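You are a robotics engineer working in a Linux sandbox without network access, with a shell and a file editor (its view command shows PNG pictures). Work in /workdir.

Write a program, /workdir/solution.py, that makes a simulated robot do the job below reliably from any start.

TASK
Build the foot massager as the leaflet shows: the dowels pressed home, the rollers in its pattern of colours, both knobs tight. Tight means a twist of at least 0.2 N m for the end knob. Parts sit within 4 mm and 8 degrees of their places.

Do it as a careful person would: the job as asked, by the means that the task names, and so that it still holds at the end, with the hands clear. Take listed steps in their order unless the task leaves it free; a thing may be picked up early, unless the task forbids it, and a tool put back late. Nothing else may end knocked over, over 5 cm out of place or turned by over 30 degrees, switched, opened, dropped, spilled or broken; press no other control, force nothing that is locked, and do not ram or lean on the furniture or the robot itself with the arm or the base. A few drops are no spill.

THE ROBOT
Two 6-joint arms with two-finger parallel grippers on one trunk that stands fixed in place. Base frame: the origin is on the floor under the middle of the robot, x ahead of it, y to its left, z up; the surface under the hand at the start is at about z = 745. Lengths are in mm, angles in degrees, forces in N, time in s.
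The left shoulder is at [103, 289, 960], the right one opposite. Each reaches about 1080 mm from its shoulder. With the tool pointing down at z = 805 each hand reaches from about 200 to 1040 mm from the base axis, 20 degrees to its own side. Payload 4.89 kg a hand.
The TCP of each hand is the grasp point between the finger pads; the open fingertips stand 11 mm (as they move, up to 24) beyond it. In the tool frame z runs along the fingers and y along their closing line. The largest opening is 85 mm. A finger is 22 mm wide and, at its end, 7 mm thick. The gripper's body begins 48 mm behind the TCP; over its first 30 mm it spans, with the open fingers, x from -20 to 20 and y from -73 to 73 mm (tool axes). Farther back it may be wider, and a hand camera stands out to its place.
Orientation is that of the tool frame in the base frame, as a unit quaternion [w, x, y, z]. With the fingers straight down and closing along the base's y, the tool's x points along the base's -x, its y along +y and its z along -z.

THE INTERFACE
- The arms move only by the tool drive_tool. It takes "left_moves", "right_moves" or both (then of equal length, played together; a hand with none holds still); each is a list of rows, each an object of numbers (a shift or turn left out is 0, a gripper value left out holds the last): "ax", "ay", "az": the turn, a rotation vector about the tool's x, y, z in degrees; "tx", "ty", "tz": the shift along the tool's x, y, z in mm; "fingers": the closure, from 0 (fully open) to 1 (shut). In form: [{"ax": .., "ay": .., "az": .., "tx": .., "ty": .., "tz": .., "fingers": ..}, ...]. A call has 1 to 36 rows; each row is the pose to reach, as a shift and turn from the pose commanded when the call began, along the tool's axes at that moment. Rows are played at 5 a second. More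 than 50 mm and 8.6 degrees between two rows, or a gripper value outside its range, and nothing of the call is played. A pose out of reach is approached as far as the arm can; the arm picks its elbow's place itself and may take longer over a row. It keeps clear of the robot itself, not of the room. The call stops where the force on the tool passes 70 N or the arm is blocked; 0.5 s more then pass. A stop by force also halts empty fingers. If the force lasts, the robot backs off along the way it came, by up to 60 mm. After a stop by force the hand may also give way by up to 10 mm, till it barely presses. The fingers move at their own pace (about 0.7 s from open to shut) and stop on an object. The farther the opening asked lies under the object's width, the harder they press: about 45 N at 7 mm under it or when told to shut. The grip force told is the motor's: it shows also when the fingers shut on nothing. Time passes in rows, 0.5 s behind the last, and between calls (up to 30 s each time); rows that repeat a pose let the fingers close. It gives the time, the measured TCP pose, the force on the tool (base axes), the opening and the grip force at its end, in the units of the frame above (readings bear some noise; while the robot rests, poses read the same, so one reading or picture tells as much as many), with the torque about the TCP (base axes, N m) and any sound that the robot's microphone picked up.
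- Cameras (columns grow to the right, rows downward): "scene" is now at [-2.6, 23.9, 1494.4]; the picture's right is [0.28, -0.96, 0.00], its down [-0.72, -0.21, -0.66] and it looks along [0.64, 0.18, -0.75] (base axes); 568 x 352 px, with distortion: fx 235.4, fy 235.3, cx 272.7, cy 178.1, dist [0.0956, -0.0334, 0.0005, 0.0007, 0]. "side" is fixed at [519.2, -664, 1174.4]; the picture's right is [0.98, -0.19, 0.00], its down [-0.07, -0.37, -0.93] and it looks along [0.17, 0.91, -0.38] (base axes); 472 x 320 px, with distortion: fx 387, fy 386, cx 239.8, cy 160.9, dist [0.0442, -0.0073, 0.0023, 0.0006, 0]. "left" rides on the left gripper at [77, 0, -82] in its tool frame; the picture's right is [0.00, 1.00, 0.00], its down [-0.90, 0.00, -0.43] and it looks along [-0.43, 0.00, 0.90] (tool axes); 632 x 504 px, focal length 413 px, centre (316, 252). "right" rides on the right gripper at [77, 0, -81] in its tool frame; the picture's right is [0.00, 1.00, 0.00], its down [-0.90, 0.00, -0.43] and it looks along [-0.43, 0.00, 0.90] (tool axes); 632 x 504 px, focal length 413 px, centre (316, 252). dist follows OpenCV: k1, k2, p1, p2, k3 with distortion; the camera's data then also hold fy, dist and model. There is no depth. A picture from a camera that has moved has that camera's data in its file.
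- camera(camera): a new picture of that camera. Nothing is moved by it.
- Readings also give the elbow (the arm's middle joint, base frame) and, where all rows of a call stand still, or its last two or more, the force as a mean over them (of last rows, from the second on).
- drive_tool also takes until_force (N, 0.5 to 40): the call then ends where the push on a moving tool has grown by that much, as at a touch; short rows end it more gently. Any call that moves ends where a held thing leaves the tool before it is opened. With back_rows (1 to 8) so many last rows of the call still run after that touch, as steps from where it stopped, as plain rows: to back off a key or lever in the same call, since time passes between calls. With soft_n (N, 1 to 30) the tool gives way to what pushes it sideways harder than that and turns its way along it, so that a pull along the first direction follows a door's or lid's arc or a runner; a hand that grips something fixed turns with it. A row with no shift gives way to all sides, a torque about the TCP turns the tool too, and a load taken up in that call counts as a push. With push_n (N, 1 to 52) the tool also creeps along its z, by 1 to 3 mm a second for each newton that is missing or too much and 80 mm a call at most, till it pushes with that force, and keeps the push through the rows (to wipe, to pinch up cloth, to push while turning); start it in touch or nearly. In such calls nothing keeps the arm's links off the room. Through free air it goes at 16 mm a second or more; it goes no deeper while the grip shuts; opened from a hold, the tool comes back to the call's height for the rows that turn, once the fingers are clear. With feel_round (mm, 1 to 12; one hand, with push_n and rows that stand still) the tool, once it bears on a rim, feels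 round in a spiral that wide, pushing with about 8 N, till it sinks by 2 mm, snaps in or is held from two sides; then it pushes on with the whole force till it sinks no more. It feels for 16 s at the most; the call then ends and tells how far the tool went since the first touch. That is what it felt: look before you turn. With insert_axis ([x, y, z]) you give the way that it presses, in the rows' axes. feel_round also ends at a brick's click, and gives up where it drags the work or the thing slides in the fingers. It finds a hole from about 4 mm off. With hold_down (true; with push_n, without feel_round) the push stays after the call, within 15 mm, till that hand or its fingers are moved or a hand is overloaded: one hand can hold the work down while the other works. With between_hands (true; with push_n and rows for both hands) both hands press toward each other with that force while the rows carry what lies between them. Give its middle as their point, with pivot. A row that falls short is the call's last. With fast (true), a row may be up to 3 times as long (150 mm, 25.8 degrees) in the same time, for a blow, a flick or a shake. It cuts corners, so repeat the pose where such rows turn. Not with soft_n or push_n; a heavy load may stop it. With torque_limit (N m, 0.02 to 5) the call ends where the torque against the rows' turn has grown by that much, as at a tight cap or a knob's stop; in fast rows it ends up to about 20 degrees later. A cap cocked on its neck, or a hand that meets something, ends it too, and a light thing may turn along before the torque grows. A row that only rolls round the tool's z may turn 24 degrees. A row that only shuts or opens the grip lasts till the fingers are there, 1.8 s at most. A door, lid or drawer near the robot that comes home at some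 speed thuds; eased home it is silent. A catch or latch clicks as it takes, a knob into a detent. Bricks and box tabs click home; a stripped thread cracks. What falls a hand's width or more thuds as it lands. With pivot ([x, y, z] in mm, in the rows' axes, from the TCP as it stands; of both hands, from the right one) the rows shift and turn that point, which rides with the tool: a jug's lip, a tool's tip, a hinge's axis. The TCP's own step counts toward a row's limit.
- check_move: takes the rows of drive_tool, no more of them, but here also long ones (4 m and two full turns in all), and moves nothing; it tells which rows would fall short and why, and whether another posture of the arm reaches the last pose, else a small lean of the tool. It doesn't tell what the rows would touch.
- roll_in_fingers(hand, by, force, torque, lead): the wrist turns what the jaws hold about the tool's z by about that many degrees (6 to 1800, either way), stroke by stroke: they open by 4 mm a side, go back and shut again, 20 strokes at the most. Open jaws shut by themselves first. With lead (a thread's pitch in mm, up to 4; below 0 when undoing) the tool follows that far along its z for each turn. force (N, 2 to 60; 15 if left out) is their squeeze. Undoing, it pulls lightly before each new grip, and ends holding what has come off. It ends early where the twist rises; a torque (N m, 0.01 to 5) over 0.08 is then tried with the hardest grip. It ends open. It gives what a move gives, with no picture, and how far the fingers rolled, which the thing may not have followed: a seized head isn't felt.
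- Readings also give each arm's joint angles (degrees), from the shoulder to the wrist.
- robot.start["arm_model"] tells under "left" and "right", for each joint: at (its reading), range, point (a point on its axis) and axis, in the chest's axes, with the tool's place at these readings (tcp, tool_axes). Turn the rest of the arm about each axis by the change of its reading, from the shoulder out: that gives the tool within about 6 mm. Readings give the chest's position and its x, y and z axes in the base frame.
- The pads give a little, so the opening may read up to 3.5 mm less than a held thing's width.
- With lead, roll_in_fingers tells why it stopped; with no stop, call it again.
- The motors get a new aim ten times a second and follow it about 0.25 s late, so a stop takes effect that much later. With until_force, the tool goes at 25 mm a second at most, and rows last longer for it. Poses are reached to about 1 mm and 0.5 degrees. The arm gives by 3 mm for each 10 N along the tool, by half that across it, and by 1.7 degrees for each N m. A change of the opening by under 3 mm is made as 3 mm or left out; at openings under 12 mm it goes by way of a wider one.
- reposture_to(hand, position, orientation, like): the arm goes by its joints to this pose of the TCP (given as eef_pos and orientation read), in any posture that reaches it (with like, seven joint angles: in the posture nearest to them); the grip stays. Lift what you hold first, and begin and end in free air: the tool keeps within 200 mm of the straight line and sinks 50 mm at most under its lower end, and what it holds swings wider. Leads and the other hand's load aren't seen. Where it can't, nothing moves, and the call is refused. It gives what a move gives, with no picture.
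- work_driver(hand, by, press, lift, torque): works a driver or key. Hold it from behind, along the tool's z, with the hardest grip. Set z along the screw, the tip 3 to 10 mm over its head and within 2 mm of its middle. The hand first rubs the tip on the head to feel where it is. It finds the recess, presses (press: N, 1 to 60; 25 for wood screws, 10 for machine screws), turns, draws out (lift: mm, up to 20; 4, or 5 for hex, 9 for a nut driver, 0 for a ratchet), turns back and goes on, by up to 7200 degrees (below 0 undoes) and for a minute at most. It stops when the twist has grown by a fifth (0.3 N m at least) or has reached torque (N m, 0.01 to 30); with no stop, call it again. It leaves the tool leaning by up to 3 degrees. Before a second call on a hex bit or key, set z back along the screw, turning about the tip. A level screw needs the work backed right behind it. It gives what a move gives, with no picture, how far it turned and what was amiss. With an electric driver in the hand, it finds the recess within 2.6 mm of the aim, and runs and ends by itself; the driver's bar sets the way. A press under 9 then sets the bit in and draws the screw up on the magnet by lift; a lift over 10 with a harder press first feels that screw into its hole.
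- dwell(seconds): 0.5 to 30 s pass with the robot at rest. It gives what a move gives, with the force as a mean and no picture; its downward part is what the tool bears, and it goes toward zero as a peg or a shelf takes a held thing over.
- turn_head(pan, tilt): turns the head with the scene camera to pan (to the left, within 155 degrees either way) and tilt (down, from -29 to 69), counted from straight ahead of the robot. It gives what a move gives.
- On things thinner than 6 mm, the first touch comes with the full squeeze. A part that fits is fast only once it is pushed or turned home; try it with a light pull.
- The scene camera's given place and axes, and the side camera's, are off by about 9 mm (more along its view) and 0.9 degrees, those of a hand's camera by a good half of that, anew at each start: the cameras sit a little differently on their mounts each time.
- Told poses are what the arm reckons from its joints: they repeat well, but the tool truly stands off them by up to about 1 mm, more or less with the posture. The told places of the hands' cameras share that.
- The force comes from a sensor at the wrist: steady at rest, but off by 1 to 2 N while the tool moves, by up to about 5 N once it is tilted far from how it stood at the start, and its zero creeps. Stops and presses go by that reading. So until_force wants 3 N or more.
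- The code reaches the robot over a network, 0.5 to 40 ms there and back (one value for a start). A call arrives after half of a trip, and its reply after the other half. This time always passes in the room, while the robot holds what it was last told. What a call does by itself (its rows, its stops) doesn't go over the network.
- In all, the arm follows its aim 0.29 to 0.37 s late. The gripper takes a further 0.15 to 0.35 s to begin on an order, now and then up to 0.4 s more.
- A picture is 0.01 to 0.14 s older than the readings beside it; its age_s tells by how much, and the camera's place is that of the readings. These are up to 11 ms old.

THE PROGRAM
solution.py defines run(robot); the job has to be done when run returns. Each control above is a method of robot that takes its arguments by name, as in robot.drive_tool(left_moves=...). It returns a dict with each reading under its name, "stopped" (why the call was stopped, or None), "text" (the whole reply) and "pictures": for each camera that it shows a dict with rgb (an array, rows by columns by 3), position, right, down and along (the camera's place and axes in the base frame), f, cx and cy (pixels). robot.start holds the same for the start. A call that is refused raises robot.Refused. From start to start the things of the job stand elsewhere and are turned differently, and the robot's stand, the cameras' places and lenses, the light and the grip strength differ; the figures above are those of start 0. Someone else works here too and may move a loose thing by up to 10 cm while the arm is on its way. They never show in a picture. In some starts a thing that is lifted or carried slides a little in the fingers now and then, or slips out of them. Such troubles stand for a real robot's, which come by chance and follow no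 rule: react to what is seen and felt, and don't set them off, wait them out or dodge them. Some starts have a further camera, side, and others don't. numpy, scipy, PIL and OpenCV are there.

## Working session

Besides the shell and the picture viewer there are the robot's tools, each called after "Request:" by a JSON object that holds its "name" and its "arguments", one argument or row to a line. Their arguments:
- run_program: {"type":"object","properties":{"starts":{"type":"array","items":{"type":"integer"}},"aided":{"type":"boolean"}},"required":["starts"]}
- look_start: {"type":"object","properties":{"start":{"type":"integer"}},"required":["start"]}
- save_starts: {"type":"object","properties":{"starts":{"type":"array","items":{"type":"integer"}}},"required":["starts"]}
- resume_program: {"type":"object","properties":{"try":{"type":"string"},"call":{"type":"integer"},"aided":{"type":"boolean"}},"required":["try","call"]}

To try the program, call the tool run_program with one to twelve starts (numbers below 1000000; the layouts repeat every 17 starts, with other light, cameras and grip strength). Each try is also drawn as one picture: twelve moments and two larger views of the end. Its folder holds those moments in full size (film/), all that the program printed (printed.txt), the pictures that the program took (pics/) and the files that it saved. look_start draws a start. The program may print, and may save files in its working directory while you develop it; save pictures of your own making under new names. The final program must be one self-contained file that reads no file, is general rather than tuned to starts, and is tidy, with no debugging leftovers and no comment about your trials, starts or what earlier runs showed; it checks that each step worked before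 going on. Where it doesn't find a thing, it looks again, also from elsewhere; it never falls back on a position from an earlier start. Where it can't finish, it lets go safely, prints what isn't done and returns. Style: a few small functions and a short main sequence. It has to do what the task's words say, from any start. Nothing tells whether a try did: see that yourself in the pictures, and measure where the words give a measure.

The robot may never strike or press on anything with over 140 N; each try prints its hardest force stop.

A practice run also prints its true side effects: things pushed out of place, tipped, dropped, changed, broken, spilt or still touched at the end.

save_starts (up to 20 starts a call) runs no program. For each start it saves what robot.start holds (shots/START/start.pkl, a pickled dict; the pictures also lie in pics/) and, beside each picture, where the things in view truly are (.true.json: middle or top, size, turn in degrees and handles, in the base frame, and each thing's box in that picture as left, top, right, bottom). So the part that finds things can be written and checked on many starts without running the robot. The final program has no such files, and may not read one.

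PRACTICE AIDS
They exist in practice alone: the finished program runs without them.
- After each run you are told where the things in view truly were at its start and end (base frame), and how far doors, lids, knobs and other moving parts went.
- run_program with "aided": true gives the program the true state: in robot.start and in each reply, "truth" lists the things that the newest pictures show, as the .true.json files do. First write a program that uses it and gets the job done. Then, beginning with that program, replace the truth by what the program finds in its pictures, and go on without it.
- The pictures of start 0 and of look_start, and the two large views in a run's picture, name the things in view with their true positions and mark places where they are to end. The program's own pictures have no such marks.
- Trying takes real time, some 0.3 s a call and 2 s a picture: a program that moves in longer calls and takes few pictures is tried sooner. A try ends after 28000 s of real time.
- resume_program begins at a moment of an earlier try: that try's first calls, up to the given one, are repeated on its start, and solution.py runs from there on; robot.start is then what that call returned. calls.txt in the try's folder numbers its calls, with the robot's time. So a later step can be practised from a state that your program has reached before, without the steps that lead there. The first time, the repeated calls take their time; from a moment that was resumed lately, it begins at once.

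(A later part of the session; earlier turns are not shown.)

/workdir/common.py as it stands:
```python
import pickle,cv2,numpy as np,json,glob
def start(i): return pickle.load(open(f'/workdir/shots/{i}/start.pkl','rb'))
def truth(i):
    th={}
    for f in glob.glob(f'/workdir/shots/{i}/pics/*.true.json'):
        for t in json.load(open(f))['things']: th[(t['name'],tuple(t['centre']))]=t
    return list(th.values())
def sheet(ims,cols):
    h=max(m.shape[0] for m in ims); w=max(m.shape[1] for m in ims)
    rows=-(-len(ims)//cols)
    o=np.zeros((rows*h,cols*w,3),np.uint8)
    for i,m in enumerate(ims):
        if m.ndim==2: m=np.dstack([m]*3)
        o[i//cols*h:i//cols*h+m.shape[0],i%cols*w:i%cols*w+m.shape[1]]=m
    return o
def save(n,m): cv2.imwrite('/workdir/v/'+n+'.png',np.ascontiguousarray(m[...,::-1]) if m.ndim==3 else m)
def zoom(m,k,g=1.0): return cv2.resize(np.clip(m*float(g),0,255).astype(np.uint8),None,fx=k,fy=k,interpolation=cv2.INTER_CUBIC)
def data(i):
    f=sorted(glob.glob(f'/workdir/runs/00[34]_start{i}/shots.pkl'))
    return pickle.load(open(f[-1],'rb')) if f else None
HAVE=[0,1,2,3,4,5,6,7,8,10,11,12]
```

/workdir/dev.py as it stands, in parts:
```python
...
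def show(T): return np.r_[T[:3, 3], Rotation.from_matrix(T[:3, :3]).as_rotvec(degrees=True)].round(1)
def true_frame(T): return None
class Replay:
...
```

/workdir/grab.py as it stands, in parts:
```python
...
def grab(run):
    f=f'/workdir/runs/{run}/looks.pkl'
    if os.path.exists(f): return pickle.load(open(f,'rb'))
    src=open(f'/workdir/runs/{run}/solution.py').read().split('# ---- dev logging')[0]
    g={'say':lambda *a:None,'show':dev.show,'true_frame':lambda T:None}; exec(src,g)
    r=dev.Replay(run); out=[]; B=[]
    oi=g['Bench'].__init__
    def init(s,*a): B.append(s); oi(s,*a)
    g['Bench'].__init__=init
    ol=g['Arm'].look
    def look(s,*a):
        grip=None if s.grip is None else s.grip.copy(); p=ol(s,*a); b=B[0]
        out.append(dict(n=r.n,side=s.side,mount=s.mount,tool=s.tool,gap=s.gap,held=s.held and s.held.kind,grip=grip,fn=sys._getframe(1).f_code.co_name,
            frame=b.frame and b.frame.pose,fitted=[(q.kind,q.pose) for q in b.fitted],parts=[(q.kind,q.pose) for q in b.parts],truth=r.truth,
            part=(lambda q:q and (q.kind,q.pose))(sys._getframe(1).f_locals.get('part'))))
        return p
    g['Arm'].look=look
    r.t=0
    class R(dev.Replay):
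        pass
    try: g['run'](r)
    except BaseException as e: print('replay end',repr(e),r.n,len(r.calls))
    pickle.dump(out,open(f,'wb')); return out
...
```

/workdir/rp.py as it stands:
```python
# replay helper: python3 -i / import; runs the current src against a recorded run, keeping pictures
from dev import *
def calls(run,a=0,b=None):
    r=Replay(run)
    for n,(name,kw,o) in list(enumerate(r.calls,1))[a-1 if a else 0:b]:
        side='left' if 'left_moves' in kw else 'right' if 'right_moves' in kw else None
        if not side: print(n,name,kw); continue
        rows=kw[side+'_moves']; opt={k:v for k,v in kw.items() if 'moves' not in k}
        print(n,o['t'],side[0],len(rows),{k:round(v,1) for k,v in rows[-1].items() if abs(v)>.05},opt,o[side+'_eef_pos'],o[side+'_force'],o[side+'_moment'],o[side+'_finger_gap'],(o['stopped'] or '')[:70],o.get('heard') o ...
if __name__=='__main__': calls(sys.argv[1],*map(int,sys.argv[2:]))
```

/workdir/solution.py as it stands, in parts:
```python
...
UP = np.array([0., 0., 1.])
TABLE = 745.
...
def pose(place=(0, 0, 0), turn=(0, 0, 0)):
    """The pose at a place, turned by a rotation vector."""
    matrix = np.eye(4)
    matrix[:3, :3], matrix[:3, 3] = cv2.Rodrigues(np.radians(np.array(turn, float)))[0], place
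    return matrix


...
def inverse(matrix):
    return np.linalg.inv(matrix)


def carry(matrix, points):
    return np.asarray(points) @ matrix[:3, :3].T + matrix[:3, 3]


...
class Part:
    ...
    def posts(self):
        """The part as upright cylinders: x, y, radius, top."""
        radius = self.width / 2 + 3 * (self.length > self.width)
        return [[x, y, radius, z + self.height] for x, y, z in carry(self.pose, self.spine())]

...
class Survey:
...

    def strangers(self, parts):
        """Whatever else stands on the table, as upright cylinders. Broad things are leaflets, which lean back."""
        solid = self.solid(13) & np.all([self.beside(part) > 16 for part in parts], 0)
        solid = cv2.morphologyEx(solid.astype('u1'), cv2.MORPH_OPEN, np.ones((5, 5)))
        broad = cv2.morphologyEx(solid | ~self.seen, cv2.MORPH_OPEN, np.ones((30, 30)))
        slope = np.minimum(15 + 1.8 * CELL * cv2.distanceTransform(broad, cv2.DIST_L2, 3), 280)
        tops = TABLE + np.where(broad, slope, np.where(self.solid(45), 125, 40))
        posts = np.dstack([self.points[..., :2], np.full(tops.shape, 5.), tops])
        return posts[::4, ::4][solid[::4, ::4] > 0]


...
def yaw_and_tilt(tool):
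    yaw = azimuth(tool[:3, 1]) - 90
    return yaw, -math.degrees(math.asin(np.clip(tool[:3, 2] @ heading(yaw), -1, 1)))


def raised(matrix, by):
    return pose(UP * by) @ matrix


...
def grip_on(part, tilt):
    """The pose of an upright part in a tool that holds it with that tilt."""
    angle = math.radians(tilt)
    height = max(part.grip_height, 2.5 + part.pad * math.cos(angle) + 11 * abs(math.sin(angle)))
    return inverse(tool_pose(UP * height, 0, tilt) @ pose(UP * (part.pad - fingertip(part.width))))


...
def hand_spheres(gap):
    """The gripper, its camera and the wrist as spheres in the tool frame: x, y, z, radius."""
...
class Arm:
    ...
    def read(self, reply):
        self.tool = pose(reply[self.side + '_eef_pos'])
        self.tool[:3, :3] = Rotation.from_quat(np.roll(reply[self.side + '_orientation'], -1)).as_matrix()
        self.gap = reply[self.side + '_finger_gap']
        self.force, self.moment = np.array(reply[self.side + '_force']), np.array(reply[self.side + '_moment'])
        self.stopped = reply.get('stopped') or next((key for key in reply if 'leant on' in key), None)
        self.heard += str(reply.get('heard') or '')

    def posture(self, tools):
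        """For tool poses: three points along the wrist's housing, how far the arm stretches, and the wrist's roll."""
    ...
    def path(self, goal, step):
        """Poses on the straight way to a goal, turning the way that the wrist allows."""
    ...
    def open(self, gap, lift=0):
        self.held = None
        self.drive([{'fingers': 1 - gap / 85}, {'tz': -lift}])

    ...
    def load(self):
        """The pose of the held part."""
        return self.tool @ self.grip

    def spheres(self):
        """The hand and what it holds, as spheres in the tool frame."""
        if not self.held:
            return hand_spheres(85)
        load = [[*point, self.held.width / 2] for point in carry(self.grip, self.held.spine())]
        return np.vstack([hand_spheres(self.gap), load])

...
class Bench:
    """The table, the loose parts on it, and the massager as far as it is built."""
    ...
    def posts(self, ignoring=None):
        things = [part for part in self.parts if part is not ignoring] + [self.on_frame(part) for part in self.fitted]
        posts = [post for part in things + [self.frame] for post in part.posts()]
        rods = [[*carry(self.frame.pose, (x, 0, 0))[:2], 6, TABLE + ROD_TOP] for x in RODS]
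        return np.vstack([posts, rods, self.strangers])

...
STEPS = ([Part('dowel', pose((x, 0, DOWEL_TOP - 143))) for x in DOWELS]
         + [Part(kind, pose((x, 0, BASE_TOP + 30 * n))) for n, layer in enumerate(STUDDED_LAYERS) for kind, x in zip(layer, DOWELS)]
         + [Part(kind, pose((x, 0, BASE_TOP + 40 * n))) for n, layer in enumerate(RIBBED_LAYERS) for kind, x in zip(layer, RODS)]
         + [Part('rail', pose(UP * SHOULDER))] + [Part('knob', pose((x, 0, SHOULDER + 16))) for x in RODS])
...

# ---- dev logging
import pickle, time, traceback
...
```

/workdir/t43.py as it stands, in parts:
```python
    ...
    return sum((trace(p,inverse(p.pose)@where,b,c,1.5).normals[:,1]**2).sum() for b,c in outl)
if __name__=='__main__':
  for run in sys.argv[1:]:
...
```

Request:
{"name": "run_program", "arguments": {
  "starts": [5,6,7,8,10,11],
  "aided": true
}}

```text
start 5: the program ran to its end; ended at 1061 s after 541 calls; force stops 0; side effects: none; picture: runs/019_start5/film.png
truly, at the start (base frame, mm): massager frame middle [716.0, 205.0, 827.0], turned -91.0 degrees; ribbed roller middle [677.0, 419.0, 765.0], turned -65.0 degrees; ribbed roller middle [949.0, 462.0, 765.0], turned 104.0 degrees; ribbed roller middle [581.0, 166.0, 765.0], turned 100.0 degrees; brown studded roller middle [586.0, 342.0, 760.0], turned 149.0 degrees; red studded roller middle [662.0, 541.0, 760.0], turned -30.0 degrees; brown studded roller middle [606.0, -112.0, 760.0], turned 77.0 degrees; red studded roller middle [881.0, -85.0, 760.0], turned -27.0 degrees; red studded roller middle [643.0, 124.0, 760.0], turned 97.0 degrees; brown studded roller middle [834.0, -171.0, 760.0], turned 117.0 degrees; red studded roller middle [683.0, -115.0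, 760.0], turned -131.0 degrees; brown studded roller middle [576.0, -37.0, 760.0], turned -2.0 degrees; ribbed roller middle [863.0, 403.0, 765.0], turned 13.0 degrees; ribbed roller middle [652.0, 43.0, 765.0], turned 18.0 degrees; ribbed roller middle [996.0, -114.0, 765.0], turned 52.0 degrees; side rail middle [879.0, 137.0, 753.0], turned -102.0 degrees
truly, at the end (base frame, mm): massager frame middle [719.0, 205.0, 827.0], turned -91.0 degrees; ribbed roller middle [719.0, 286.0, 821.0], turned -10.0 degrees; ribbed roller middle [719.0, 286.0, 861.0], turned 134.0 degrees; ribbed roller middle [719.0, 287.0, 781.0], turned 175.0 degrees; brown studded roller middle [719.0, 232.0, 776.0], turned 103.0 degrees; red studded roller middle [720.0, 232.0, 866.0], turned -166.0 degrees; brown studded roller middle [719.0, 232.0, 836.0], turned 57.0 degrees; red studded roller middle [719.0, 179.0, 836.0], turned 27.0 degrees; red studded roller middle [719.0, 178.0, 776.0], turned 60.0 degrees; brown studded roller middle [720.0, 178.0, 866.0], turned 162.0 degrees; red studded roller middle [719.0, 232.0, 806.0], turned -156.0 degrees; brown studded roller middle [719.0, 179.0, 806.0], turned -19.0 degrees; ribbed roller middle [718.0, 124.0, 821.0], turned -60.0 degrees; ribbed roller middle [718.0, 124.0, 781.0], turned -24.0 degrees; ribbed roller middle [718.0, 124.0, 861.0], turned 81.0 degrees; side rail middle [720.0, 205.0, 891.0], turned 89.0 degrees

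start 6: the program ran to its end; ended at 779 s after 469 calls; force stops 0; side effects: none; picture: runs/019_start6/film.png
truly, at the start (base frame, mm): massager frame middle [797.0, 170.0, 827.0], turned -79.0 degrees; ribbed roller middle [666.0, 396.0, 765.0], turned 161.0 degrees; ribbed roller middle [891.0, 96.0, 765.0], turned -89.0 degrees; ribbed roller middle [609.0, -89.0, 765.0], turned -21.0 degrees; brown studded roller middle [857.0, 486.0, 760.0], turned -128.0 degrees; red studded roller middle [707.0, 294.0, 760.0], turned 111.0 degrees; brown studded roller middle [727.0, -157.0, 760.0], turned -173.0 degrees; red studded roller middle [753.0, -6.0, 760.0], turned -161.0 degrees; red studded roller middle [729.0, 497.0, 760.0], turned 140.0 degrees; brown studded roller middle [928.0, -152.0, 760.0], turned -180.0 degrees; red studded roller middle [818.0, -110.0, 760.0], turned 34.0 degrees; brown studded roller middle [657.0, 99.0, 760.0], turned -158.0 degrees; ribbed roller middle [929.0, 378.0, 765.0], turned -95.0 degrees; ribbed roller middle [821.0, -32.0, 765.0], turned -159.0 degrees; ribbed roller middle [648.0, -189.0, 765.0], turned 42.0 degrees; side rail middle [963.0, 181.0, 753.0], turned 90.0 degrees
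truly, at the end (base frame, mm): massager frame middle [797.0, 169.0, 827.0], turned -79.0 degrees; ribbed roller middle [782.0, 249.0, 781.0], turned 93.0 degrees; ribbed roller middle [813.0, 90.0, 861.0], turned -166.0 degrees; ribbed roller middle [813.0, 89.0, 781.0], turned -33.0 degrees; brown studded roller middle [792.0, 195.0, 836.0], turned 106.0 degrees; red studded roller middle [803.0, 142.0, 776.0], turned 67.0 degrees; brown studded roller middle [803.0, 142.0, 806.0], turned -173.0 degrees; red studded roller middle [792.0, 196.0, 806.0], turned -172.0 degrees; red studded roller middle [803.0, 142.0, 836.0], turned 29.0 degrees; brown studded roller middle [803.0, 142.0, 866.0], turned -123.0 degrees; red studded roller middle [791.0, 195.0, 866.0], turned 30.0 degrees; brown studded roller middle [792.0, 196.0, 776.0], turned 167.0 degrees; ribbed roller middle [783.0, 249.0, 821.0], turned -145.0 degrees; ribbed roller middle [782.0, 249.0, 861.0], turned -178.0 degrees; ribbed roller middle [812.0, 90.0, 821.0], turned 32.0 degrees; side rail middle [963.0, 181.0, 753.0], turned 90.0 degrees
Setback: the left arm did not get where it should: None
Setback: no rail part could be reached
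Setback: no rail part could be reached
Setback: no rail part could be reached
Not done: rail, knob, knob

start 7: the program ran to its end; ended at 1087 s after 562 calls; force stops 0; side effects: none; picture: runs/019_start7/film.png
truly, at the start (base frame, mm): massager frame middle [766.0, 89.0, 827.0], turned -98.0 degrees; ribbed roller middle [894.0, 254.0, 765.0], turned 168.0 degrees; ribbed roller middle [953.0, 339.0, 765.0], turned -158.0 degrees; ribbed roller middle [989.0, -200.0, 765.0], turned 30.0 degrees; brown studded roller middle [810.0, 273.0, 760.0], turned -42.0 degrees; red studded roller middle [831.0, 389.0, 760.0], turned -146.0 degrees; brown studded roller middle [662.0, -173.0, 760.0], turned 27.0 degrees; red studded roller middle [730.0, -132.0, 760.0], turned 170.0 degrees; red studded roller middle [724.0, 484.0, 760.0], turned 159.0 degrees; brown studded roller middle [758.0, -268.0, 760.0], turned 150.0 degrees; red studded roller middle [675.0, 29.0, 760.0], turned -150.0 degrees; brown studded roller middle [670.0, 249.0, 760.0], turned -10.0 degrees; ribbed roller middle [732.0, 337.0, 765.0], turned -131.0 degrees; ribbed roller middle [847.0, -73.0, 765.0], turned -163.0 degrees; ribbed roller middle [662.0, 178.0, 765.0], turned -22.0 degrees; side rail middle [886.0, 97.0, 753.0], turned 82.0 degrees
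truly, at the end (base frame, mm): massager frame middle [767.0, 89.0, 827.0], turned -97.0 degrees; ribbed roller middle [777.0, 169.0, 821.0], turned 122.0 degrees; ribbed roller middle [776.0, 169.0, 861.0], turned 131.0 degrees; ribbed roller middle [758.0, 9.0, 861.0], turned 68.0 degrees; brown studded roller middle [770.0, 116.0, 776.0], turned -107.0 degrees; red studded roller middle [764.0, 62.0, 836.0], turned 127.0 degrees; brown studded roller middle [770.0, 116.0, 836.0], turned 4.0 degrees; red studded roller middle [770.0, 116.0, 806.0], turned -136.0 degrees; red studded roller middle [770.0, 115.0, 866.0], turned 33.0 degrees; brown studded roller middle [764.0, 62.0, 866.0], turned -158.0 degrees; red studded roller middle [764.0, 62.0, 776.0], turned 175.0 degrees; brown studded roller middle [764.0, 62.0, 806.0], turned -106.0 degrees; ribbed roller middle [758.0, 8.0, 781.0], turned 147.0 degrees; ribbed roller middle [758.0, 9.0, 821.0], turned -124.0 degrees; ribbed roller middle [777.0, 169.0, 781.0], turned -86.0 degrees; side rail middle [767.0, 89.0, 891.0], turned -97.0 degrees
Setback: the right arm did not get where it should: None

start 8: the program ran to its end; ended at 178 s after 118 calls; force stops 0; side effects: none; picture: runs/019_start8/film.png
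truly, at the start (base frame, mm): massager frame middle [730.0, 115.0, 827.0], turned -90.0 degrees; ribbed roller middle [653.0, 351.0, 765.0], turned 33.0 degrees; ribbed roller middle [658.0, 103.0, 765.0], turned 97.0 degrees; ribbed roller middle [726.0, -158.0, 765.0], turned 13.0 degrees; brown studded roller middle [569.0, 121.0, 760.0], turned 28.0 degrees; red studded roller middle [723.0, 363.0, 760.0], turned 152.0 degrees; brown studded roller middle [809.0, -258.0, 760.0], turned 99.0 degrees; red studded roller middle [649.0, -208.0, 760.0], turned -14.0 degrees; red studded roller middle [880.0, 60.0, 760.0], turned -84.0 degrees; brown studded roller middle [778.0, -72.0, 760.0], turned -59.0 degrees; red studded roller middle [656.0, 18.0, 760.0], turned -111.0 degrees; brown studded roller middle [616.0, 219.0, 760.0], turned -110.0 degrees; ribbed roller middle [687.0, 277.0, 765.0], turned 40.0 degrees; ribbed roller middle [624.0, -63.0, 765.0], turned 48.0 degrees; ribbed roller middle [583.0, 47.0, 765.0], turned 103.0 degrees; side rail middle [853.0, 277.0, 753.0], turned -106.0 degrees
truly, at the end (base frame, mm): massager frame middle [730.0, 115.0, 827.0], turned -90.0 degrees; ribbed roller middle [653.0, 351.0, 765.0], turned 33.0 degrees; ribbed roller middle [658.0, 103.0, 765.0], turned 97.0 degrees; ribbed roller middle [726.0, -158.0, 765.0], turned 13.0 degrees; brown studded roller middle [569.0, 121.0, 760.0], turned 28.0 degrees; red studded roller middle [723.0, 363.0, 760.0], turned 152.0 degrees; brown studded roller middle [809.0, -258.0, 760.0], turned 99.0 degrees; red studded roller middle [649.0, -208.0, 760.0], turned -14.0 degrees; red studded roller middle [880.0, 60.0, 760.0], turned -84.0 degrees; brown studded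 roller middle [778.0, -72.0, 760.0], turned -59.0 degrees; red studded roller middle [656.0, 18.0, 760.0], turned -111.0 degrees; brown studded roller middle [616.0, 219.0, 760.0], turned -110.0 degrees; ribbed roller middle [687.0, 277.0, 765.0], turned 40.0 degrees; ribbed roller middle [624.0, -63.0, 765.0], turned 48.0 degrees; ribbed roller middle [583.0, 47.0, 765.0], turned 103.0 degrees; side rail middle [853.0, 277.0, 753.0], turned -106.0 degrees
Setback: the right arm did not get where it should: None
Setback: the right arm did not get where it should: None
Setback: the right arm did not get where it should: None
Not done: dowel, dowel, brown, red, red, brown, brown, red, red, brown, ribbed, ribbed, ribbed, ribbed, ribbed, ribbed, rail, knob, knob

start 10: the program ran to its end; ended at 1383 s after 800 calls; force stops 0; side effects: none; picture: runs/019_start10/film.png
truly, at the start (base frame, mm): massager frame middle [730.0, 115.0, 827.0], turned -90.0 degrees; ribbed roller middle [632.0, 81.0, 765.0], turned -121.0 degrees; ribbed roller middle [621.0, 430.0, 765.0], turned -157.0 degrees; ribbed roller middle [800.0, 34.0, 765.0], turned -104.0 degrees; brown studded roller middle [768.0, 333.0, 760.0], turned -19.0 degrees; red studded roller middle [801.0, 251.0, 760.0], turned -25.0 degrees; brown studded roller middle [647.0, -1.0, 760.0], turned -51.0 degrees; red studded roller middle [749.0, -72.0, 760.0], turned 27.0 degrees; red studded roller middle [799.0, 109.0, 760.0], turned -49.0 degrees; brown studded roller middle [602.0, -88.0, 760.0], turned 40.0 degrees; red studded roller middle [715.0, -245.0, 760.0], turned -151.0 degrees; brown studded roller middle [906.0, 336.0, 760.0], turned -45.0 degrees; ribbed roller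 middle [595.0, 290.0, 765.0], turned 75.0 degrees; ribbed roller middle [725.0, -143.0, 765.0], turned -12.0 degrees; ribbed roller middle [1011.0, -182.0, 765.0], turned -95.0 degrees; side rail middle [901.0, 90.0, 753.0], turned -107.0 degrees
truly, at the end (base frame, mm): massager frame middle [731.0, 113.0, 827.0], turned -90.0 degrees; ribbed roller middle [731.0, 194.0, 781.0], turned -163.0 degrees; ribbed roller middle [731.0, 194.0, 861.0], turned 99.0 degrees; ribbed roller middle [731.0, 32.0, 821.0], turned 61.0 degrees; brown studded roller middle [730.0, 86.0, 806.0], turned -48.0 degrees; red studded roller middle [731.0, 86.0, 776.0], turned -64.0 degrees; brown studded roller middle [731.0, 140.0, 776.0], turned -54.0 degrees; red studded roller middle [730.0, 86.0, 836.0], turned 16.0 degrees; red studded roller middle [731.0, 140.0, 806.0], turned 130.0 degrees; brown studded roller middle [731.0, 140.0, 836.0], turned 30.0 degrees; red studded roller middle [731.0, 140.0, 866.0], turned -112.0 degrees; brown studded roller middle [730.0, 86.0, 866.0], turned -105.0 degrees; ribbed roller middle [731.0, 194.0, 821.0], turned 20.0 degrees; ribbed roller middle [731.0, 32.0, 781.0], turned 39.0 degrees; ribbed roller middle [731.0, 32.0, 861.0], turned -47.0 degrees; side rail middle [731.0, 113.0, 891.0], turned -90.0 degrees
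Setback: the right arm did not get where it should: None
Setback: the right arm did not get where it should: None
Setback: a ribbed part slipped out of the fingers
Setback: a ribbed part slipped out of the fingers
Setback: the frame was no longer in its place
Setback: a rail part would not go on

start 11: the program ran to its end; ended at 1050 s after 543 calls; force stops 0; side effects: none; picture: runs/019_start11/film.png
truly, at the start (base frame, mm): massager frame middle [691.0, 225.0, 827.0], turned -92.0 degrees; ribbed roller middle [546.0, 188.0, 765.0], turned -88.0 degrees; ribbed roller middle [649.0, 440.0, 765.0], turned 124.0 degrees; ribbed roller middle [653.0, 31.0, 765.0], turned 178.0 degrees; brown studded roller middle [801.0, 555.0, 760.0], turned -51.0 degrees; red studded roller middle [731.0, 567.0, 760.0], turned -105.0 degrees; brown studded roller middle [515.0, 29.0, 760.0], turned 106.0 degrees; red studded roller middle [937.0, -83.0, 760.0], turned 62.0 degrees; red studded roller middle [618.0, 340.0, 760.0], turned 121.0 degrees; brown studded roller middle [757.0, 39.0, 760.0], turned -9.0 degrees; red studded roller middle [590.0, 35.0, 760.0], turned 14.0 degrees; brown studded roller middle [856.0, 112.0, 760.0], turned 72.0 degrees; ribbed roller middle [765.0, 216.0, 765.0], turned 136.0 degrees; ribbed roller middle [555.0, 123.0, 765.0], turned 98.0 degrees; ribbed roller middle [577.0, -85.0, 765.0], turned 91.0 degrees; side rail middle [841.0, 301.0, 753.0], turned -90.0 degrees
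truly, at the end (base frame, mm): massager frame middle [692.0, 223.0, 827.0], turned -92.0 degrees; ribbed roller middle [695.0, 304.0, 781.0], turned 0.0 degrees; ribbed roller middle [690.0, 141.0, 821.0], turned 39.0 degrees; ribbed roller middle [696.0, 303.0, 821.0], turned -104.0 degrees; brown studded roller middle [692.0, 195.0, 866.0], turned -172.0 degrees; red studded roller middle [692.0, 196.0, 836.0], turned 133.0 degrees; brown studded roller middle [692.0, 196.0, 806.0], turned 85.0 degrees; red studded roller middle [694.0, 249.0, 866.0], turned 106.0 degrees; red studded roller middle [692.0, 196.0, 776.0], turned 77.0 degrees; brown studded roller middle [693.0, 249.0, 776.0], turned -35.0 degrees; red studded roller middle [694.0, 249.0, 806.0], turned -1.0 degrees; brown studded roller middle [694.0, 249.0, 836.0], turned 120.0 degrees; ribbed roller middle [689.0, 141.0, 861.0], turned -60.0 degrees; ribbed roller middle [689.0, 142.0, 781.0], turned 44.0 degrees; ribbed roller middle [696.0, 304.0, 861.0], turned 177.0 degrees; side rail middle [693.0, 222.0, 891.0], turned 88.0 degrees
Setback: no rail part could be reached
```

```bash
cd /workdir; for s in 5 6 7 8 10 11; do echo "== $s"; grep -n "calib\|gauge\|SETBACK\|JAMM\|   !\|relay\|survey" runs/019_start$s/log.txt | grep -v "snap $" | cut -c1-170; grep -c try runs/019_start$s/log.txt; done
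```

```text
== 5
2:  calib 2 9 [ 3.   0.6 -7.9] [-0.3  1.4 -0.9  0.6  0.1 -0.  -0.2  0.1  4.6 -0.9  1.   6.5  0.1] 0.96 [148 199]
3:  calib 2 7 [-2.5  0.   0.9] [ 0.8 -0.7  0.3 -0.4 -0.1  0.5 -0.  -0.4 -1.9  0.  -0.5 -3.3 -0.9] 0.95 [137 178]
5:  survey {'rail': 1, 'stand': 1, 'dowel': 2, 'brown': 4, 'ribbed': 6, 'red': 4, 'knob': 2}
13:  gauge -0.9 [0.7 1.4 1.4]
29:  gauge -0.2 [0.3 1.1 1.1]
208: relay 8.28851171405411 8.76528164407436 11.954317964174173
235:   ! 450 853 drive_tool None stopped in row 12 (left hand): the torque grew by the amount asked; the commanded pose is now the measured one
238:   ! 456 864 drive_tool None stopped in row 6 (left hand): the torque grew by the amount asked; the commanded pose is now the measured one
244: relay 14.243215913835229 18.50309254316143 12.036096566228537
271:   ! 528 1039 drive_tool None stopped in row 12 (left hand): the torque grew by the amount asked; the commanded pose is now the measured one
274:   ! 534 1048 drive_tool None stopped in row 4 (left hand): the torque grew by the amount asked; the commanded pose is now the measured one
20
== 6
2:  calib 2 10 [-0.2  2.1  3.4] [-1.1  1.  -0.5  0.5  0.3 -0.5  0.7  2.9  5.2 -0.4  1.1  3.3  1.2] 0.96 [142 172]
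3:  calib 2 7 [-1.5  0.4  2. ] [-0.8 -0.7  0.2 -0.5  0.4  0.1  0.6  3.  -0.4 -0.3  0.  -2.2  1.3] 0.95 [151 175]
5:  survey {'rail': 1, 'stand': 1, 'dowel': 2, 'ribbed': 6, 'red': 4, 'brown': 4, 'knob': 2}
13:  gauge -0.3 [ 0.3 -1.3 12.7]
38:SETBACK 104 the left arm did not get where it should: None
46:  survey {'rail': 1, 'stand': 1, 'ribbed': 6, 'red': 4, 'brown': 4, 'knob': 2}
50:  gauge -1.1 [ 1.  -0.2  0.3]
214: relay 12.091504622625441 inf 2.7862550030918913
215:SETBACK 412 no rail part could be reached
217:  survey {'rail': 1, 'stand': 1, 'knob': 2}
222: relay 12.071845014820694 inf 7.786956425504775
223:SETBACK 439 no rail part could be reached
225:  survey {'rail': 1, 'stand': 1, 'knob': 2}
230: relay 12.06336711582207 inf 7.782342289614123
231:SETBACK 467 no rail part could be reached
22
== 7
2:  calib 2 8 [-3.9 -0.5  1.5] [ 0.3  0.2 -0.3 -0.1 -0.1  0.1 -0.2 -0.1  1.   0.4  1.1  0.2  0.2] 0.95 [133 171]
3:  calib 2 7 [-1.2 -0.3 -1.9] [-0.6 -0.1 -0.2 -0.2  0.2 -0.1  0.3  0.4  1.3  0.5 -1.1  0.1  0.3] 0.95 [145 186]
5:  survey {'rail': 1, 'stand': 1, 'dowel': 2, 'brown': 4, 'ribbed': 6, 'red': 4, 'knob': 2}
13:  gauge -0.4 [-1.  -0.3 12. ]
26:SETBACK 71 the right arm did not get where it should: None
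34:  survey {'rail': 1, 'stand': 1, 'brown': 4, 'ribbed': 6, 'red': 4, 'knob': 2}
38:  gauge -0.4 [-2.1  0.6 12. ]
240:   ! 472 883 drive_tool None stopped in row 11 (left hand): the torque grew by the amount asked; the commanded pose is now the measured one
243:   ! 478 894 drive_tool None stopped in row 7 (left hand): the torque grew by the amount asked; the commanded pose is now the measured one
249: relay 16.56977421309478 15.801535936830518 11.98525167387897
276:   ! 550 1067 drive_tool None stopped in row 12 (left hand): the torque grew by the amount asked; the commanded pose is now the measured one
279:   ! 556 1076 drive_tool None stopped in row 4 (left hand): the torque grew by the amount asked; the commanded pose is now the measured one
21
== 8
2:  calib 2 10 [-1.   5.3  4.9] [ 0.3  0.  -0.2 -0.1 -0.2 -0.1 -0.4 -0.5  0.4 -0.7  0.1  0.5 -0. ] 0.97 [143 172]
3:  calib 2 7 [-3.2  2.6  9.3] [ 1.  -0.8  0.4 -0.5 -0.6  0.   0.8 -4.2 -2.5 -0.5 -4.3 -1.4  0.1] 0.94 [116 152]
5:  survey {'rail': 1, 'stand': 1, 'dowel': 2, 'ribbed': 6, 'brown': 4, 'red': 4, 'knob': 2}
13:SETBACK 41 the right arm did not get where it should: None
21:  survey {'rail': 1, 'stand': 1, 'dowel': 1, 'ribbed': 6, 'brown': 4, 'red': 4, 'knob': 2}
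25:SETBACK 76 the right arm did not get where it should: None
33:  survey {'rail': 1, 'stand': 1, 'dowel': 1, 'brown': 4, 'ribbed': 6, 'red': 4, 'knob': 2}
37:SETBACK 110 the right arm did not get where it should: None
0
== 10
2:  calib 2 11 [-1.4 -0.6 -1.2] [-0.1  1.2 -0.5  0.5  0.1  0.2 -0.8  1.3  6.6  1.2  3.2  4.4 -0. ] 0.96 [143 180]
3:  calib 2 7 [-6.5  1.  10.4] [ 0.5 -0.3  0.4 -0.3 -0.   0.6  0.2 -0.1 -2.3 -0.   0.1 -0.5  1.2] 0.97 [123 147]
5:  survey {'rail': 1, 'stand': 1, 'dowel': 2, 'ribbed': 6, 'brown': 4, 'red': 4, 'knob': 2}
13:SETBACK 41 the right arm did not get where it should: None
21:  survey {'rail': 1, 'stand': 1, 'dowel': 1, 'ribbed': 6, 'brown': 4, 'red': 4, 'knob': 2}
25:SETBACK 76 the right arm did not get where it should: None
33:  survey {'rail': 1, 'stand': 1, 'dowel': 1, 'ribbed': 6, 'brown': 4, 'red': 4, 'knob': 2}
37:  gauge -0.4 [-1.7 -0.4 11.8]
53:  gauge -0.1 [-0.5  0.2  0.3]
165:   ! 336 569 drive_tool None stopped in row 3 (left hand): the held thing left the tool; the commanded pose is now the measured one
166:SETBACK 336 a ribbed part slipped out of the fingers
168:  survey {'rail': 1, 'stand': 1, 'ribbed': 5, 'knob': 2}
219:   ! 449 772 drive_tool None stopped in row 3 (right hand): the held thing left the tool; the commanded pose is now the measured one
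220:SETBACK 449 a ribbed part slipped out of the fingers
222:  survey {'rail': 1, 'stand': 1, 'ribbed': 1, 'knob': 3}
245:SETBACK 512 the frame was no longer in its place
253:  survey {'stand': 1, 'knob': 2}
278:SETBACK 599 a rail part would not go on
286:  survey {'stand': 1, 'knob': 2}
326:   ! 721 1204 drive_tool None stopped in row 12 (left hand): the torque grew by the amount asked; the commanded pose is now the measured one
329:   ! 727 1215 drive_tool None stopped in row 8 (left hand): the torque grew by the amount asked; the commanded pose is now the measured one
358:   ! 788 1363 drive_tool None stopped in row 11 (left hand): the torque grew by the amount asked; the commanded pose is now the measured one
361:   ! 794 1372 drive_tool None stopped in row 4 (left hand): the torque grew by the amount asked; the commanded pose is now the measured one
31
== 11
2:  calib 2 10 [-0.6 -1.  -4. ] [-1.  -0.1  0.3  0.   0.4 -0.3 -0.3  2.7  1.6  0.4  2.4  1.8  1.4] 0.96 [148 187]
3:  calib 2 8 [ -2.8   0.5 -12. ] [ 0.1 -0.3  0.1 -0.1  0.   0.2 -1.1 -0.2  1.3 -1.5 -2.  -1.2  0.6] 0.96 [172 211]
5:  survey {'rail': 1, 'stand': 1, 'dowel': 2, 'brown': 4, 'ribbed': 6, 'red': 4, 'knob': 2}
13:  gauge -0.2 [0.8 0.2 2.6]
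29:  gauge -0.0 [0.7 0.  1.2]
193: relay 9.895126440657421 inf 3.4152501925190166
194:SETBACK 351 no rail part could be reached
196:  survey {'rail': 1, 'stand': 1, 'knob': 2}
239:   ! 465 865 drive_tool None stopped in row 12 (left hand): the torque grew by the amount asked; the commanded pose is now the measured one
242:   ! 471 878 drive_tool None stopped in row 12 (left hand): the torque grew by the amount asked; the commanded pose is now the measured one
271:   ! 531 1029 drive_tool None stopped in row 12 (left hand): the torque grew by the amount asked; the commanded pose is now the measured one
274:   ! 537 1040 drive_tool None stopped in row 9 (left hand): the torque grew by the amount asked; the commanded pose is now the measured one
20
```

```bash
cd /workdir && python3 rp.py 019_start8 34 42 | cut -c1-200; python3 rp.py 019_start7 66 72 | cut -c1-200;python3 rp.py 019_start6 99 105 | cut -c1-200; python3 - <<'E'
from dev import *
r=Replay('019_start8'); print(r.calls[39][2]['text'])
r=Replay('019_start6'); print(r.calls[102][2]['text'])
E
sed -n 6,13p runs/019_start8/log.txt
```

```text
34 54.5 r 9 {'tx': 93.5, 'ty': 299.0, 'tz': -10.6, 'ax': -1.7, 'ay': -0.1, 'az': -16.0} {} [710.4, 128.1, 1079.8] [0.4, 0.4, 0.9] [-0.03, 0.06, 0.0] 12.0  
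35 56.0 r 4 {'tx': 11.4, 'ty': 0.5, 'tz': 94.1, 'ax': -0.1, 'ay': 0.1, 'az': 0.2} {} [711.2, 128.4, 984.5] [0.3, 0.7, 0.1] [-0.07, 0.06, 0.0] 12.0  
36 camera {'camera': 'right'}
37 57.6 r 4 {'tx': -11.8, 'ty': -0.2, 'tz': -94.8} {} [710.3, 128.5, 1080.1] [0.4, -0.3, -0.4] [0.06, 0.06, 0.0] 12.0  
38 58.7 r 2 {'tx': -37.2, 'ty': -7.6, 'tz': 4.7, 'ax': -0.3, 'ay': 0.1, 'az': 0.4} {} [740.1, 137.6, 1079.2] [0.6, 0.1, 0.6] [-0.02, 0.1, 0.02] 12.0  
39 59.6 r 2 {'tx': -7.2, 'ty': -0.3, 'tz': 0.1, 'ax': 0.4, 'ay': 0.2, 'az': -0.4} {} [739.9, 137.6, 1079.6] [0.1, 0.0, 0.7] [0.01, 0.05, 0.01] 12.0  
40 60.8 r 2 {'tx': -7.3, 'ty': -0.4, 'tz': 0.5, 'ax': 0.3, 'ay': 0.2, 'az': -0.4} {} [740.8, 137.7, 1079.5] [0.5, 0.5, 0.5] [-0.05, 0.07, 0.0] 12.0  
41 61.7 r 2 {'tx': -6.5, 'ty': -0.1, 'tz': 0.3, 'ax': 0.1, 'ay': 0.5, 'az': 0.1} {} [742.0, 137.6, 1078.3] [0.6, 0.4, 0.5] [-0.03, 0.09, 0.0] 12.0  
42 67.0 r 22 {'tx': 633.5, 'ty': -291.2, 'tz': -430.6, 'ax': 2.9, 'ay': 7.1, 'az': 39.5} {} [294.3, -456.2, 1422.4] [0.9, 0.9, -0.1] [-0.12, 0.15, 0.0] 12.0  
66 115.6 r 2 {'fingers': 1.0} {} [945.5, -60.5, 883.4] [-0.1, 0.6, 0.4] [-0.05, -0.03, 0.04] 12.0  
67 116.8 r 3 {'tx': -10.7, 'tz': -28.0} {} [945.8, -60.4, 913.5] [-0.2, 0.5, -0.7] [-0.03, -0.06, 0.02] 12.0  
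68 118.7 r 6 {'tx': -59.5, 'ty': -0.1, 'tz': -155.5} {} [941.4, -62.6, 1067.9] [-0.1, 0.5, -0.2] [-0.04, -0.02, 0.03] 12.0  
69 119.5 r 2 {'tx': -8.9, 'ty': 0.9, 'tz': -9.6, 'ay': 0.1} {} [941.2, -62.9, 1070.3] [-0.1, 0.8, -0.1] [-0.07, -0.02, 0.02] 12.0  
70 120.4 r 2 {'tx': -8.3, 'ty': 1.1, 'tz': -7.2, 'ax': 0.1, 'ay': 0.3} {} [940.8, -62.2, 1072.7] [-0.1, 0.6, -0.4] [-0.05, -0.03, 0.02] 12.0  
71 121.2 r 2 {'tx': -7.6, 'ty': 0.4, 'tz': -4.9, 'ax': 0.2, 'ay': 0.5} {} [941.0, -62.4, 1074.0] [-0.1, 0.8, -0.5] [-0.07, -0.05, 0.01] 12.0  
72 122.7 l 2 {} {} [297.6, 460.7, 1420.7] [-0.7, 0.6, -0.1] [-0.09, -0.1, 0.0] 12.0  
99 147.6 l 2 {'fingers': 1.0} {} [920.6, 3.9, 884.0] [0.6, -0.3, 0.1] [0.06, 0.09, 0.03] 12.1  
100 148.8 l 3 {'tx': -10.8, 'ty': -0.1, 'tz': -28.0} {} [920.4, 4.0, 913.7] [1.5, -1.2, -0.7] [0.15, 0.18, 0.03] 12.1  
101 150.4 l 6 {'tx': -59.8, 'ty': -0.4, 'tz': -155.2} {} [916.7, 5.2, 1069.2] [1.2, -0.1, -1.2] [0.0, 0.13, -0.01] 12.1  
102 151.3 l 2 {'tx': -7.6, 'ty': 0.3, 'tz': -8.6, 'ax': 0.1, 'ay': 0.3} {} [916.6, 5.2, 1070.6] [1.1, -0.6, -0.2] [0.08, 0.15, 0.01] 12.1  
103 152.1 l 2 {'tx': -7.1, 'ty': 0.3, 'tz': -7.3, 'ax': 0.1, 'ay': 0.3} {} [916.7, 5.3, 1072.6] [1.1, 0.0, -0.1] [0.02, 0.16, -0.02] 12.1  
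104 153.0 l 2 {'tx': -6.4, 'ty': 0.2, 'tz': -5.4, 'ax': 0.1, 'ay': 0.4} {} [916.3, 6.3, 1074.4] [1.0, -0.6, -0.7] [0.08, 0.11, 0.01] 12.1  
105 154.2 l 2 {'tx': -2.1, 'tz': -5.2} {} [915.4, 6.4, 1079.2] [1.5, -0.5, -1.4] [0.04, 0.16, -0.01] 12.1  
t: 60.8
left_eef_pos: [297.2, 380.2, 1420.7]
left_orientation: [-0.002, 0.089, 0.996, -0.001]
left_force: [0.0, -0.4, -0.1]
left_moment: [0.06, 0.01, 0.0]
left_finger_gap: 85.2
left_grasp_force: 0.1
left_joint angles: [-24.4, -20.2, 0.0, 59.3, 38.9, 90.0, -34.6]
left_elbow: [-71.0, 353.0, 1359.0]
right_eef_pos: [740.8, 137.7, 1079.5]
right_orientation: [0.062, -0.259, 0.964, 0.019]
right_force: [0.5, 0.5, 0.5]
right_moment: [-0.05, 0.07, 0.0]
right_finger_gap: 12.0
right_grasp_force: 50.9
right_joint angles: [30.5, 62.9, 0.0, 4.2, 74.5, 89.8, 0.4]
right_elbow: [382.0, -222.0, 1154.0]
right hand out of reach, approached as far as the arm can: row 1 (row 1: joint 3 at its end (1 is at the shoulder); short by 6.0 mm and 0.0 degrees)
right joints allow a turn about the tool's z of: [170.0, -170.0]
chest position: [-0.1, 0.1, 960.0]
chest axes: [[1.0, 0.0, 0.0001], [0.0, 1.0, 0.0], [-0.0001, 0.0, 1.0]]
head pan, tilt: [-1.5, 45.3]
t: 152.1
left_eef_pos: [916.7, 5.3, 1072.6]
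left_orientation: [0.183, 0.192, 0.964, -0.037]
left_force: [1.1, 0.0, -0.1]
left_moment: [0.02, 0.16, -0.02]
left_finger_gap: 12.1
left_grasp_force: 58.7
left_joint angles: [17.2, 67.8, 0.0, 1.1, 90.4, 87.9, -4.9]
left_elbow: [433.9, 297.1, 1119.9]
left hand out of reach, approached as far as the arm can: row 1 (row 1: joint 3 at its end (1 is at the shoulder); short by 9.0 mm and 0.0 degrees)
right_eef_pos: [295.5, -462.3, 1422.4]
right_orientation: [0.0, 0.092, 0.996, -0.003]
right_force: [0.0, -0.1, 0.1]
right_moment: [0.01, 0.03, -0.02]
right_finger_gap: 85.2
right_grasp_force: 0.1
right_joint angles: [-44.0, -20.3, 0.0, 59.2, 39.0, 90.2, -33.4]
right_elbow: [-41.0, -311.8, 1359.0]
left joints allow a turn about the tool's z of: [170.0, -180.0]
chest position: [-0.1, -0.0, 959.9]
chest axes: [[1.0, 0.0, 0.0], [0.0, 1.0, 0.0], [0.0, 0.0, 1.0]]
head pan, tilt: [6.6, 42.9]
 cost [4. 6.]
 pick dowel [ 874.93 -139.6   749.  ] right [14. -7.]
  seen 0.88 [0.99 0.52 0.  ] wood
  gap 12.0 [-0.6 -0.6 -0.3 -0.2 -0.   0.1]
  grip dowel 0.98 [ 2.1 -0.4  0.  -0.1  1.5 -0. ]
  frame 0.86 [ 0.9 -0.4 -0.6 -0.1] truth [ 1.5 -0.6  0. ]
 put [30. -7.] at [731.53 141.36 752.49]
SETBACK 41 the right arm did not get where it should: None
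```

```bash
cd /workdir && cat > st.py <<'E'
# state of a recorded run at a call: replays with the run's own solution.py, caches the Bench's data
from dev import *
import dev,os
def benches(run):
    f=f'/workdir/runs/{run}/benches.pkl'
    if os.path.exists(f): return pickle.load(open(f,'rb'))
    src=open(f'/workdir/runs/{run}/solution.py').read().split('# ---- dev logging')[0]
    g={'say':lambda *a:None,'show':dev.show,'true_frame':lambda T:None,'print':lambda *a:None}; exec(src,g)
    r=dev.Replay(run); r.t=0; out=[]; of=g['fetch']
    def fetch(b,step):
        out.append(dict(n=r.n,table=b.table,middle=b.middle,frame=b.frame.pose,parts=[(p.kind,p.pose) for p in b.parts],fitted=len(b.fitted),strangers=b.strangers,mounts=[a.mount for a in b.arms]))
        return of(b,step)
    g['fetch']=fetch
    try: g['run'](r)
    except BaseException as e: print('replay end',repr(e),r.n,len(r.calls))
    pickle.dump(out,open(f,'wb')); return out
def make(run,S):
    b=Bench(Replay(run)); b.table,b.middle,b.strangers=S['table'],S['middle'],S['strangers']; b.frame=Part('frame',S['frame'])
    b.parts=[Part(*p) for p in S['parts']]; b.fitted=STEPS[:S['fitted']]
    for a,m in zip(b.arms,S['mounts']): a.mount,a.mount_error=m,1.5
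    return b
def why(b,arm,tool,spheres,posts):
    housing,stretch,roll=arm.posture(tool); c=np.vstack([carry(tool,spheres[:,:3]),housing]); radii=np.r_[spheres[:,3],70,60,68]
    aside=np.linalg.norm(c[:,None,:2]-posts[:,:2],axis=-1)-posts[:,2]
    apart=np.hypot(np.maximum(aside,0),np.maximum(c[:,2:]-posts[:,3],0))-radii[:,None]
    i,j=np.unravel_index(apart.argmin(),apart.shape)
    return f'room {apart.min():.0f} sphere {np.r_[spheres,np.zeros((3,4))][i].round()} {i-len(spheres)} post {posts[j].round()} stretch {stretch:.0f}/{arm.posture(raised(tool,TABLE+240-tool[2,3]))[1]:.0f} roll {roll:.0f} wall {(-carry(inverse(b.table),c)[:,1]-radii).min():.0f}'
if __name__=='__main__':
  for run in sys.argv[1:]:
    S=[s for s in benches(run) if s['fitted']==16][0]; b=make(run,S); rail=[p for p in b.parts if p.kind=='rail'][0]; print(run,rail.place,show(b.table))
    for arm in b.arms:
        for flip in (0,180):
            for tilt in (-35,-21,-7,0,7,21,28):
                tool=rail.pose@pose(turn=UP*flip)@inverse(grip_on(rail,tilt))
                if arm.posture(tool)[1]<850: print(arm.side,round(yaw_and_tilt(tool)[0]),tilt,why(b,arm,tool,hand_spheres(68),b.posts(rail)))
E
python3 st.py 019_start6 019_start11
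```

```text
019_start6 [963.63 182.2  745.  ] [588.1 637.4 745.    0.    0.   -0.5]
left -270 -7 room -15 sphere [  0. -50. -88.  21.] -12 post [1024.  174.    5.  870.] stretch 835/875 roll -99 wall 266
left -270 0 room -15 sphere [  0. -50. -88.  21.] -12 post [1024.  184.    5.  870.] stretch 826/867 roll -97 wall 238
left -270 7 room -15 sphere [  0. -50. -88.  21.] -12 post [1024.  194.    5.  870.] stretch 819/859 roll -95 wall 210
left -270 21 room -14 sphere [  0. -50. -88.  21.] -12 post [1024.  214.    5.  870.] stretch 806/844 roll -91 wall 157
left -270 28 room -14 sphere [  0. -50. -88.  21.] -12 post [1024.  224.    5.  870.] stretch 802/836 roll -89 wall 132
left -90 -35 room -14 sphere [  0.  50. -88.  21.] -11 post [1025.  234.    5.  870.] stretch 798/830 roll 93 wall 109
left -90 -21 room -14 sphere [  0.  50. -88.  21.] -11 post [1024.  214.    5.  870.] stretch 806/844 roll 89 wall 157
left -90 -7 room -15 sphere [  0.  50. -88.  21.] -11 post [1024.  194.    5.  870.] stretch 819/859 roll 85 wall 210
left -90 0 room -15 sphere [  0.  50. -88.  21.] -11 post [1024.  184.    5.  870.] stretch 826/867 roll 83 wall 238
left -90 7 room -15 sphere [  0.  50. -88.  21.] -11 post [1024.  174.    5.  870.] stretch 835/875 roll 81 wall 266
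019_start11 [840.73 300.16 745.  ] [482.5 687.5 745.    0.    0.    0. ]
left -270 -35 room -5 sphere [  0. -50. -88.  21.] -12 post [912. 245.   5. 870.] stretch 715/752 roll -102 wall 313
left -270 -21 room -4 sphere [  0. -50. -88.  21.] -12 post [912. 265.   5. 870.] stretch 699/743 roll -96 wall 265
left -270 -7 room -4 sphere [  0. -50. -88.  21.] -12 post [912. 285.   5. 870.] stretch 686/734 roll -92 wall 212
left -270 0 room -4 sphere [  0. -50. -88.  21.] -12 post [912. 305.   5. 870.] stretch 680/729 roll -89 wall 185
left -270 7 room -4 sphere [  0. -50. -88.  21.] -12 post [912. 315.   5. 870.] stretch 676/724 roll -87 wall 159
left -270 21 room -4 sphere [  0. -50. -88.  21.] -12 post [912. 335.   5. 870.] stretch 670/716 roll -82 wall 108
left -270 28 room -4 sphere [  0. -50. -88.  21.] -12 post [912. 345.   5. 870.] stretch 669/713 roll -79 wall 84
left -90 -35 room -4 sphere [  0.  50. -88.  21.] -11 post [912. 355.   5. 870.] stretch 670/710 roll 104 wall 62
left -90 -21 room -4 sphere [  0.  50. -88.  21.] -11 post [912. 335.   5. 870.] stretch 670/716 roll 98 wall 108
left -90 -7 room -4 sphere [  0.  50. -88.  21.] -11 post [912. 315.   5. 870.] stretch 676/724 roll 93 wall 159
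left -90 0 room -4 sphere [  0.  50. -88.  21.] -11 post [912. 305.   5. 870.] stretch 680/729 roll 91 wall 185
left -90 7 room -4 sphere [  0.  50. -88.  21.] -11 post [912. 285.   5. 870.] stretch 686/734 roll 88 wall 212
left -90 21 room -4 sphere [  0.  50. -88.  21.] -11 post [912. 265.   5. 870.] stretch 699/743 roll 84 wall 265
left -90 28 room -5 sphere [  0.  50. -88.  21.] -11 post [912. 255.   5. 870.] stretch 707/748 roll 81 wall 290
```

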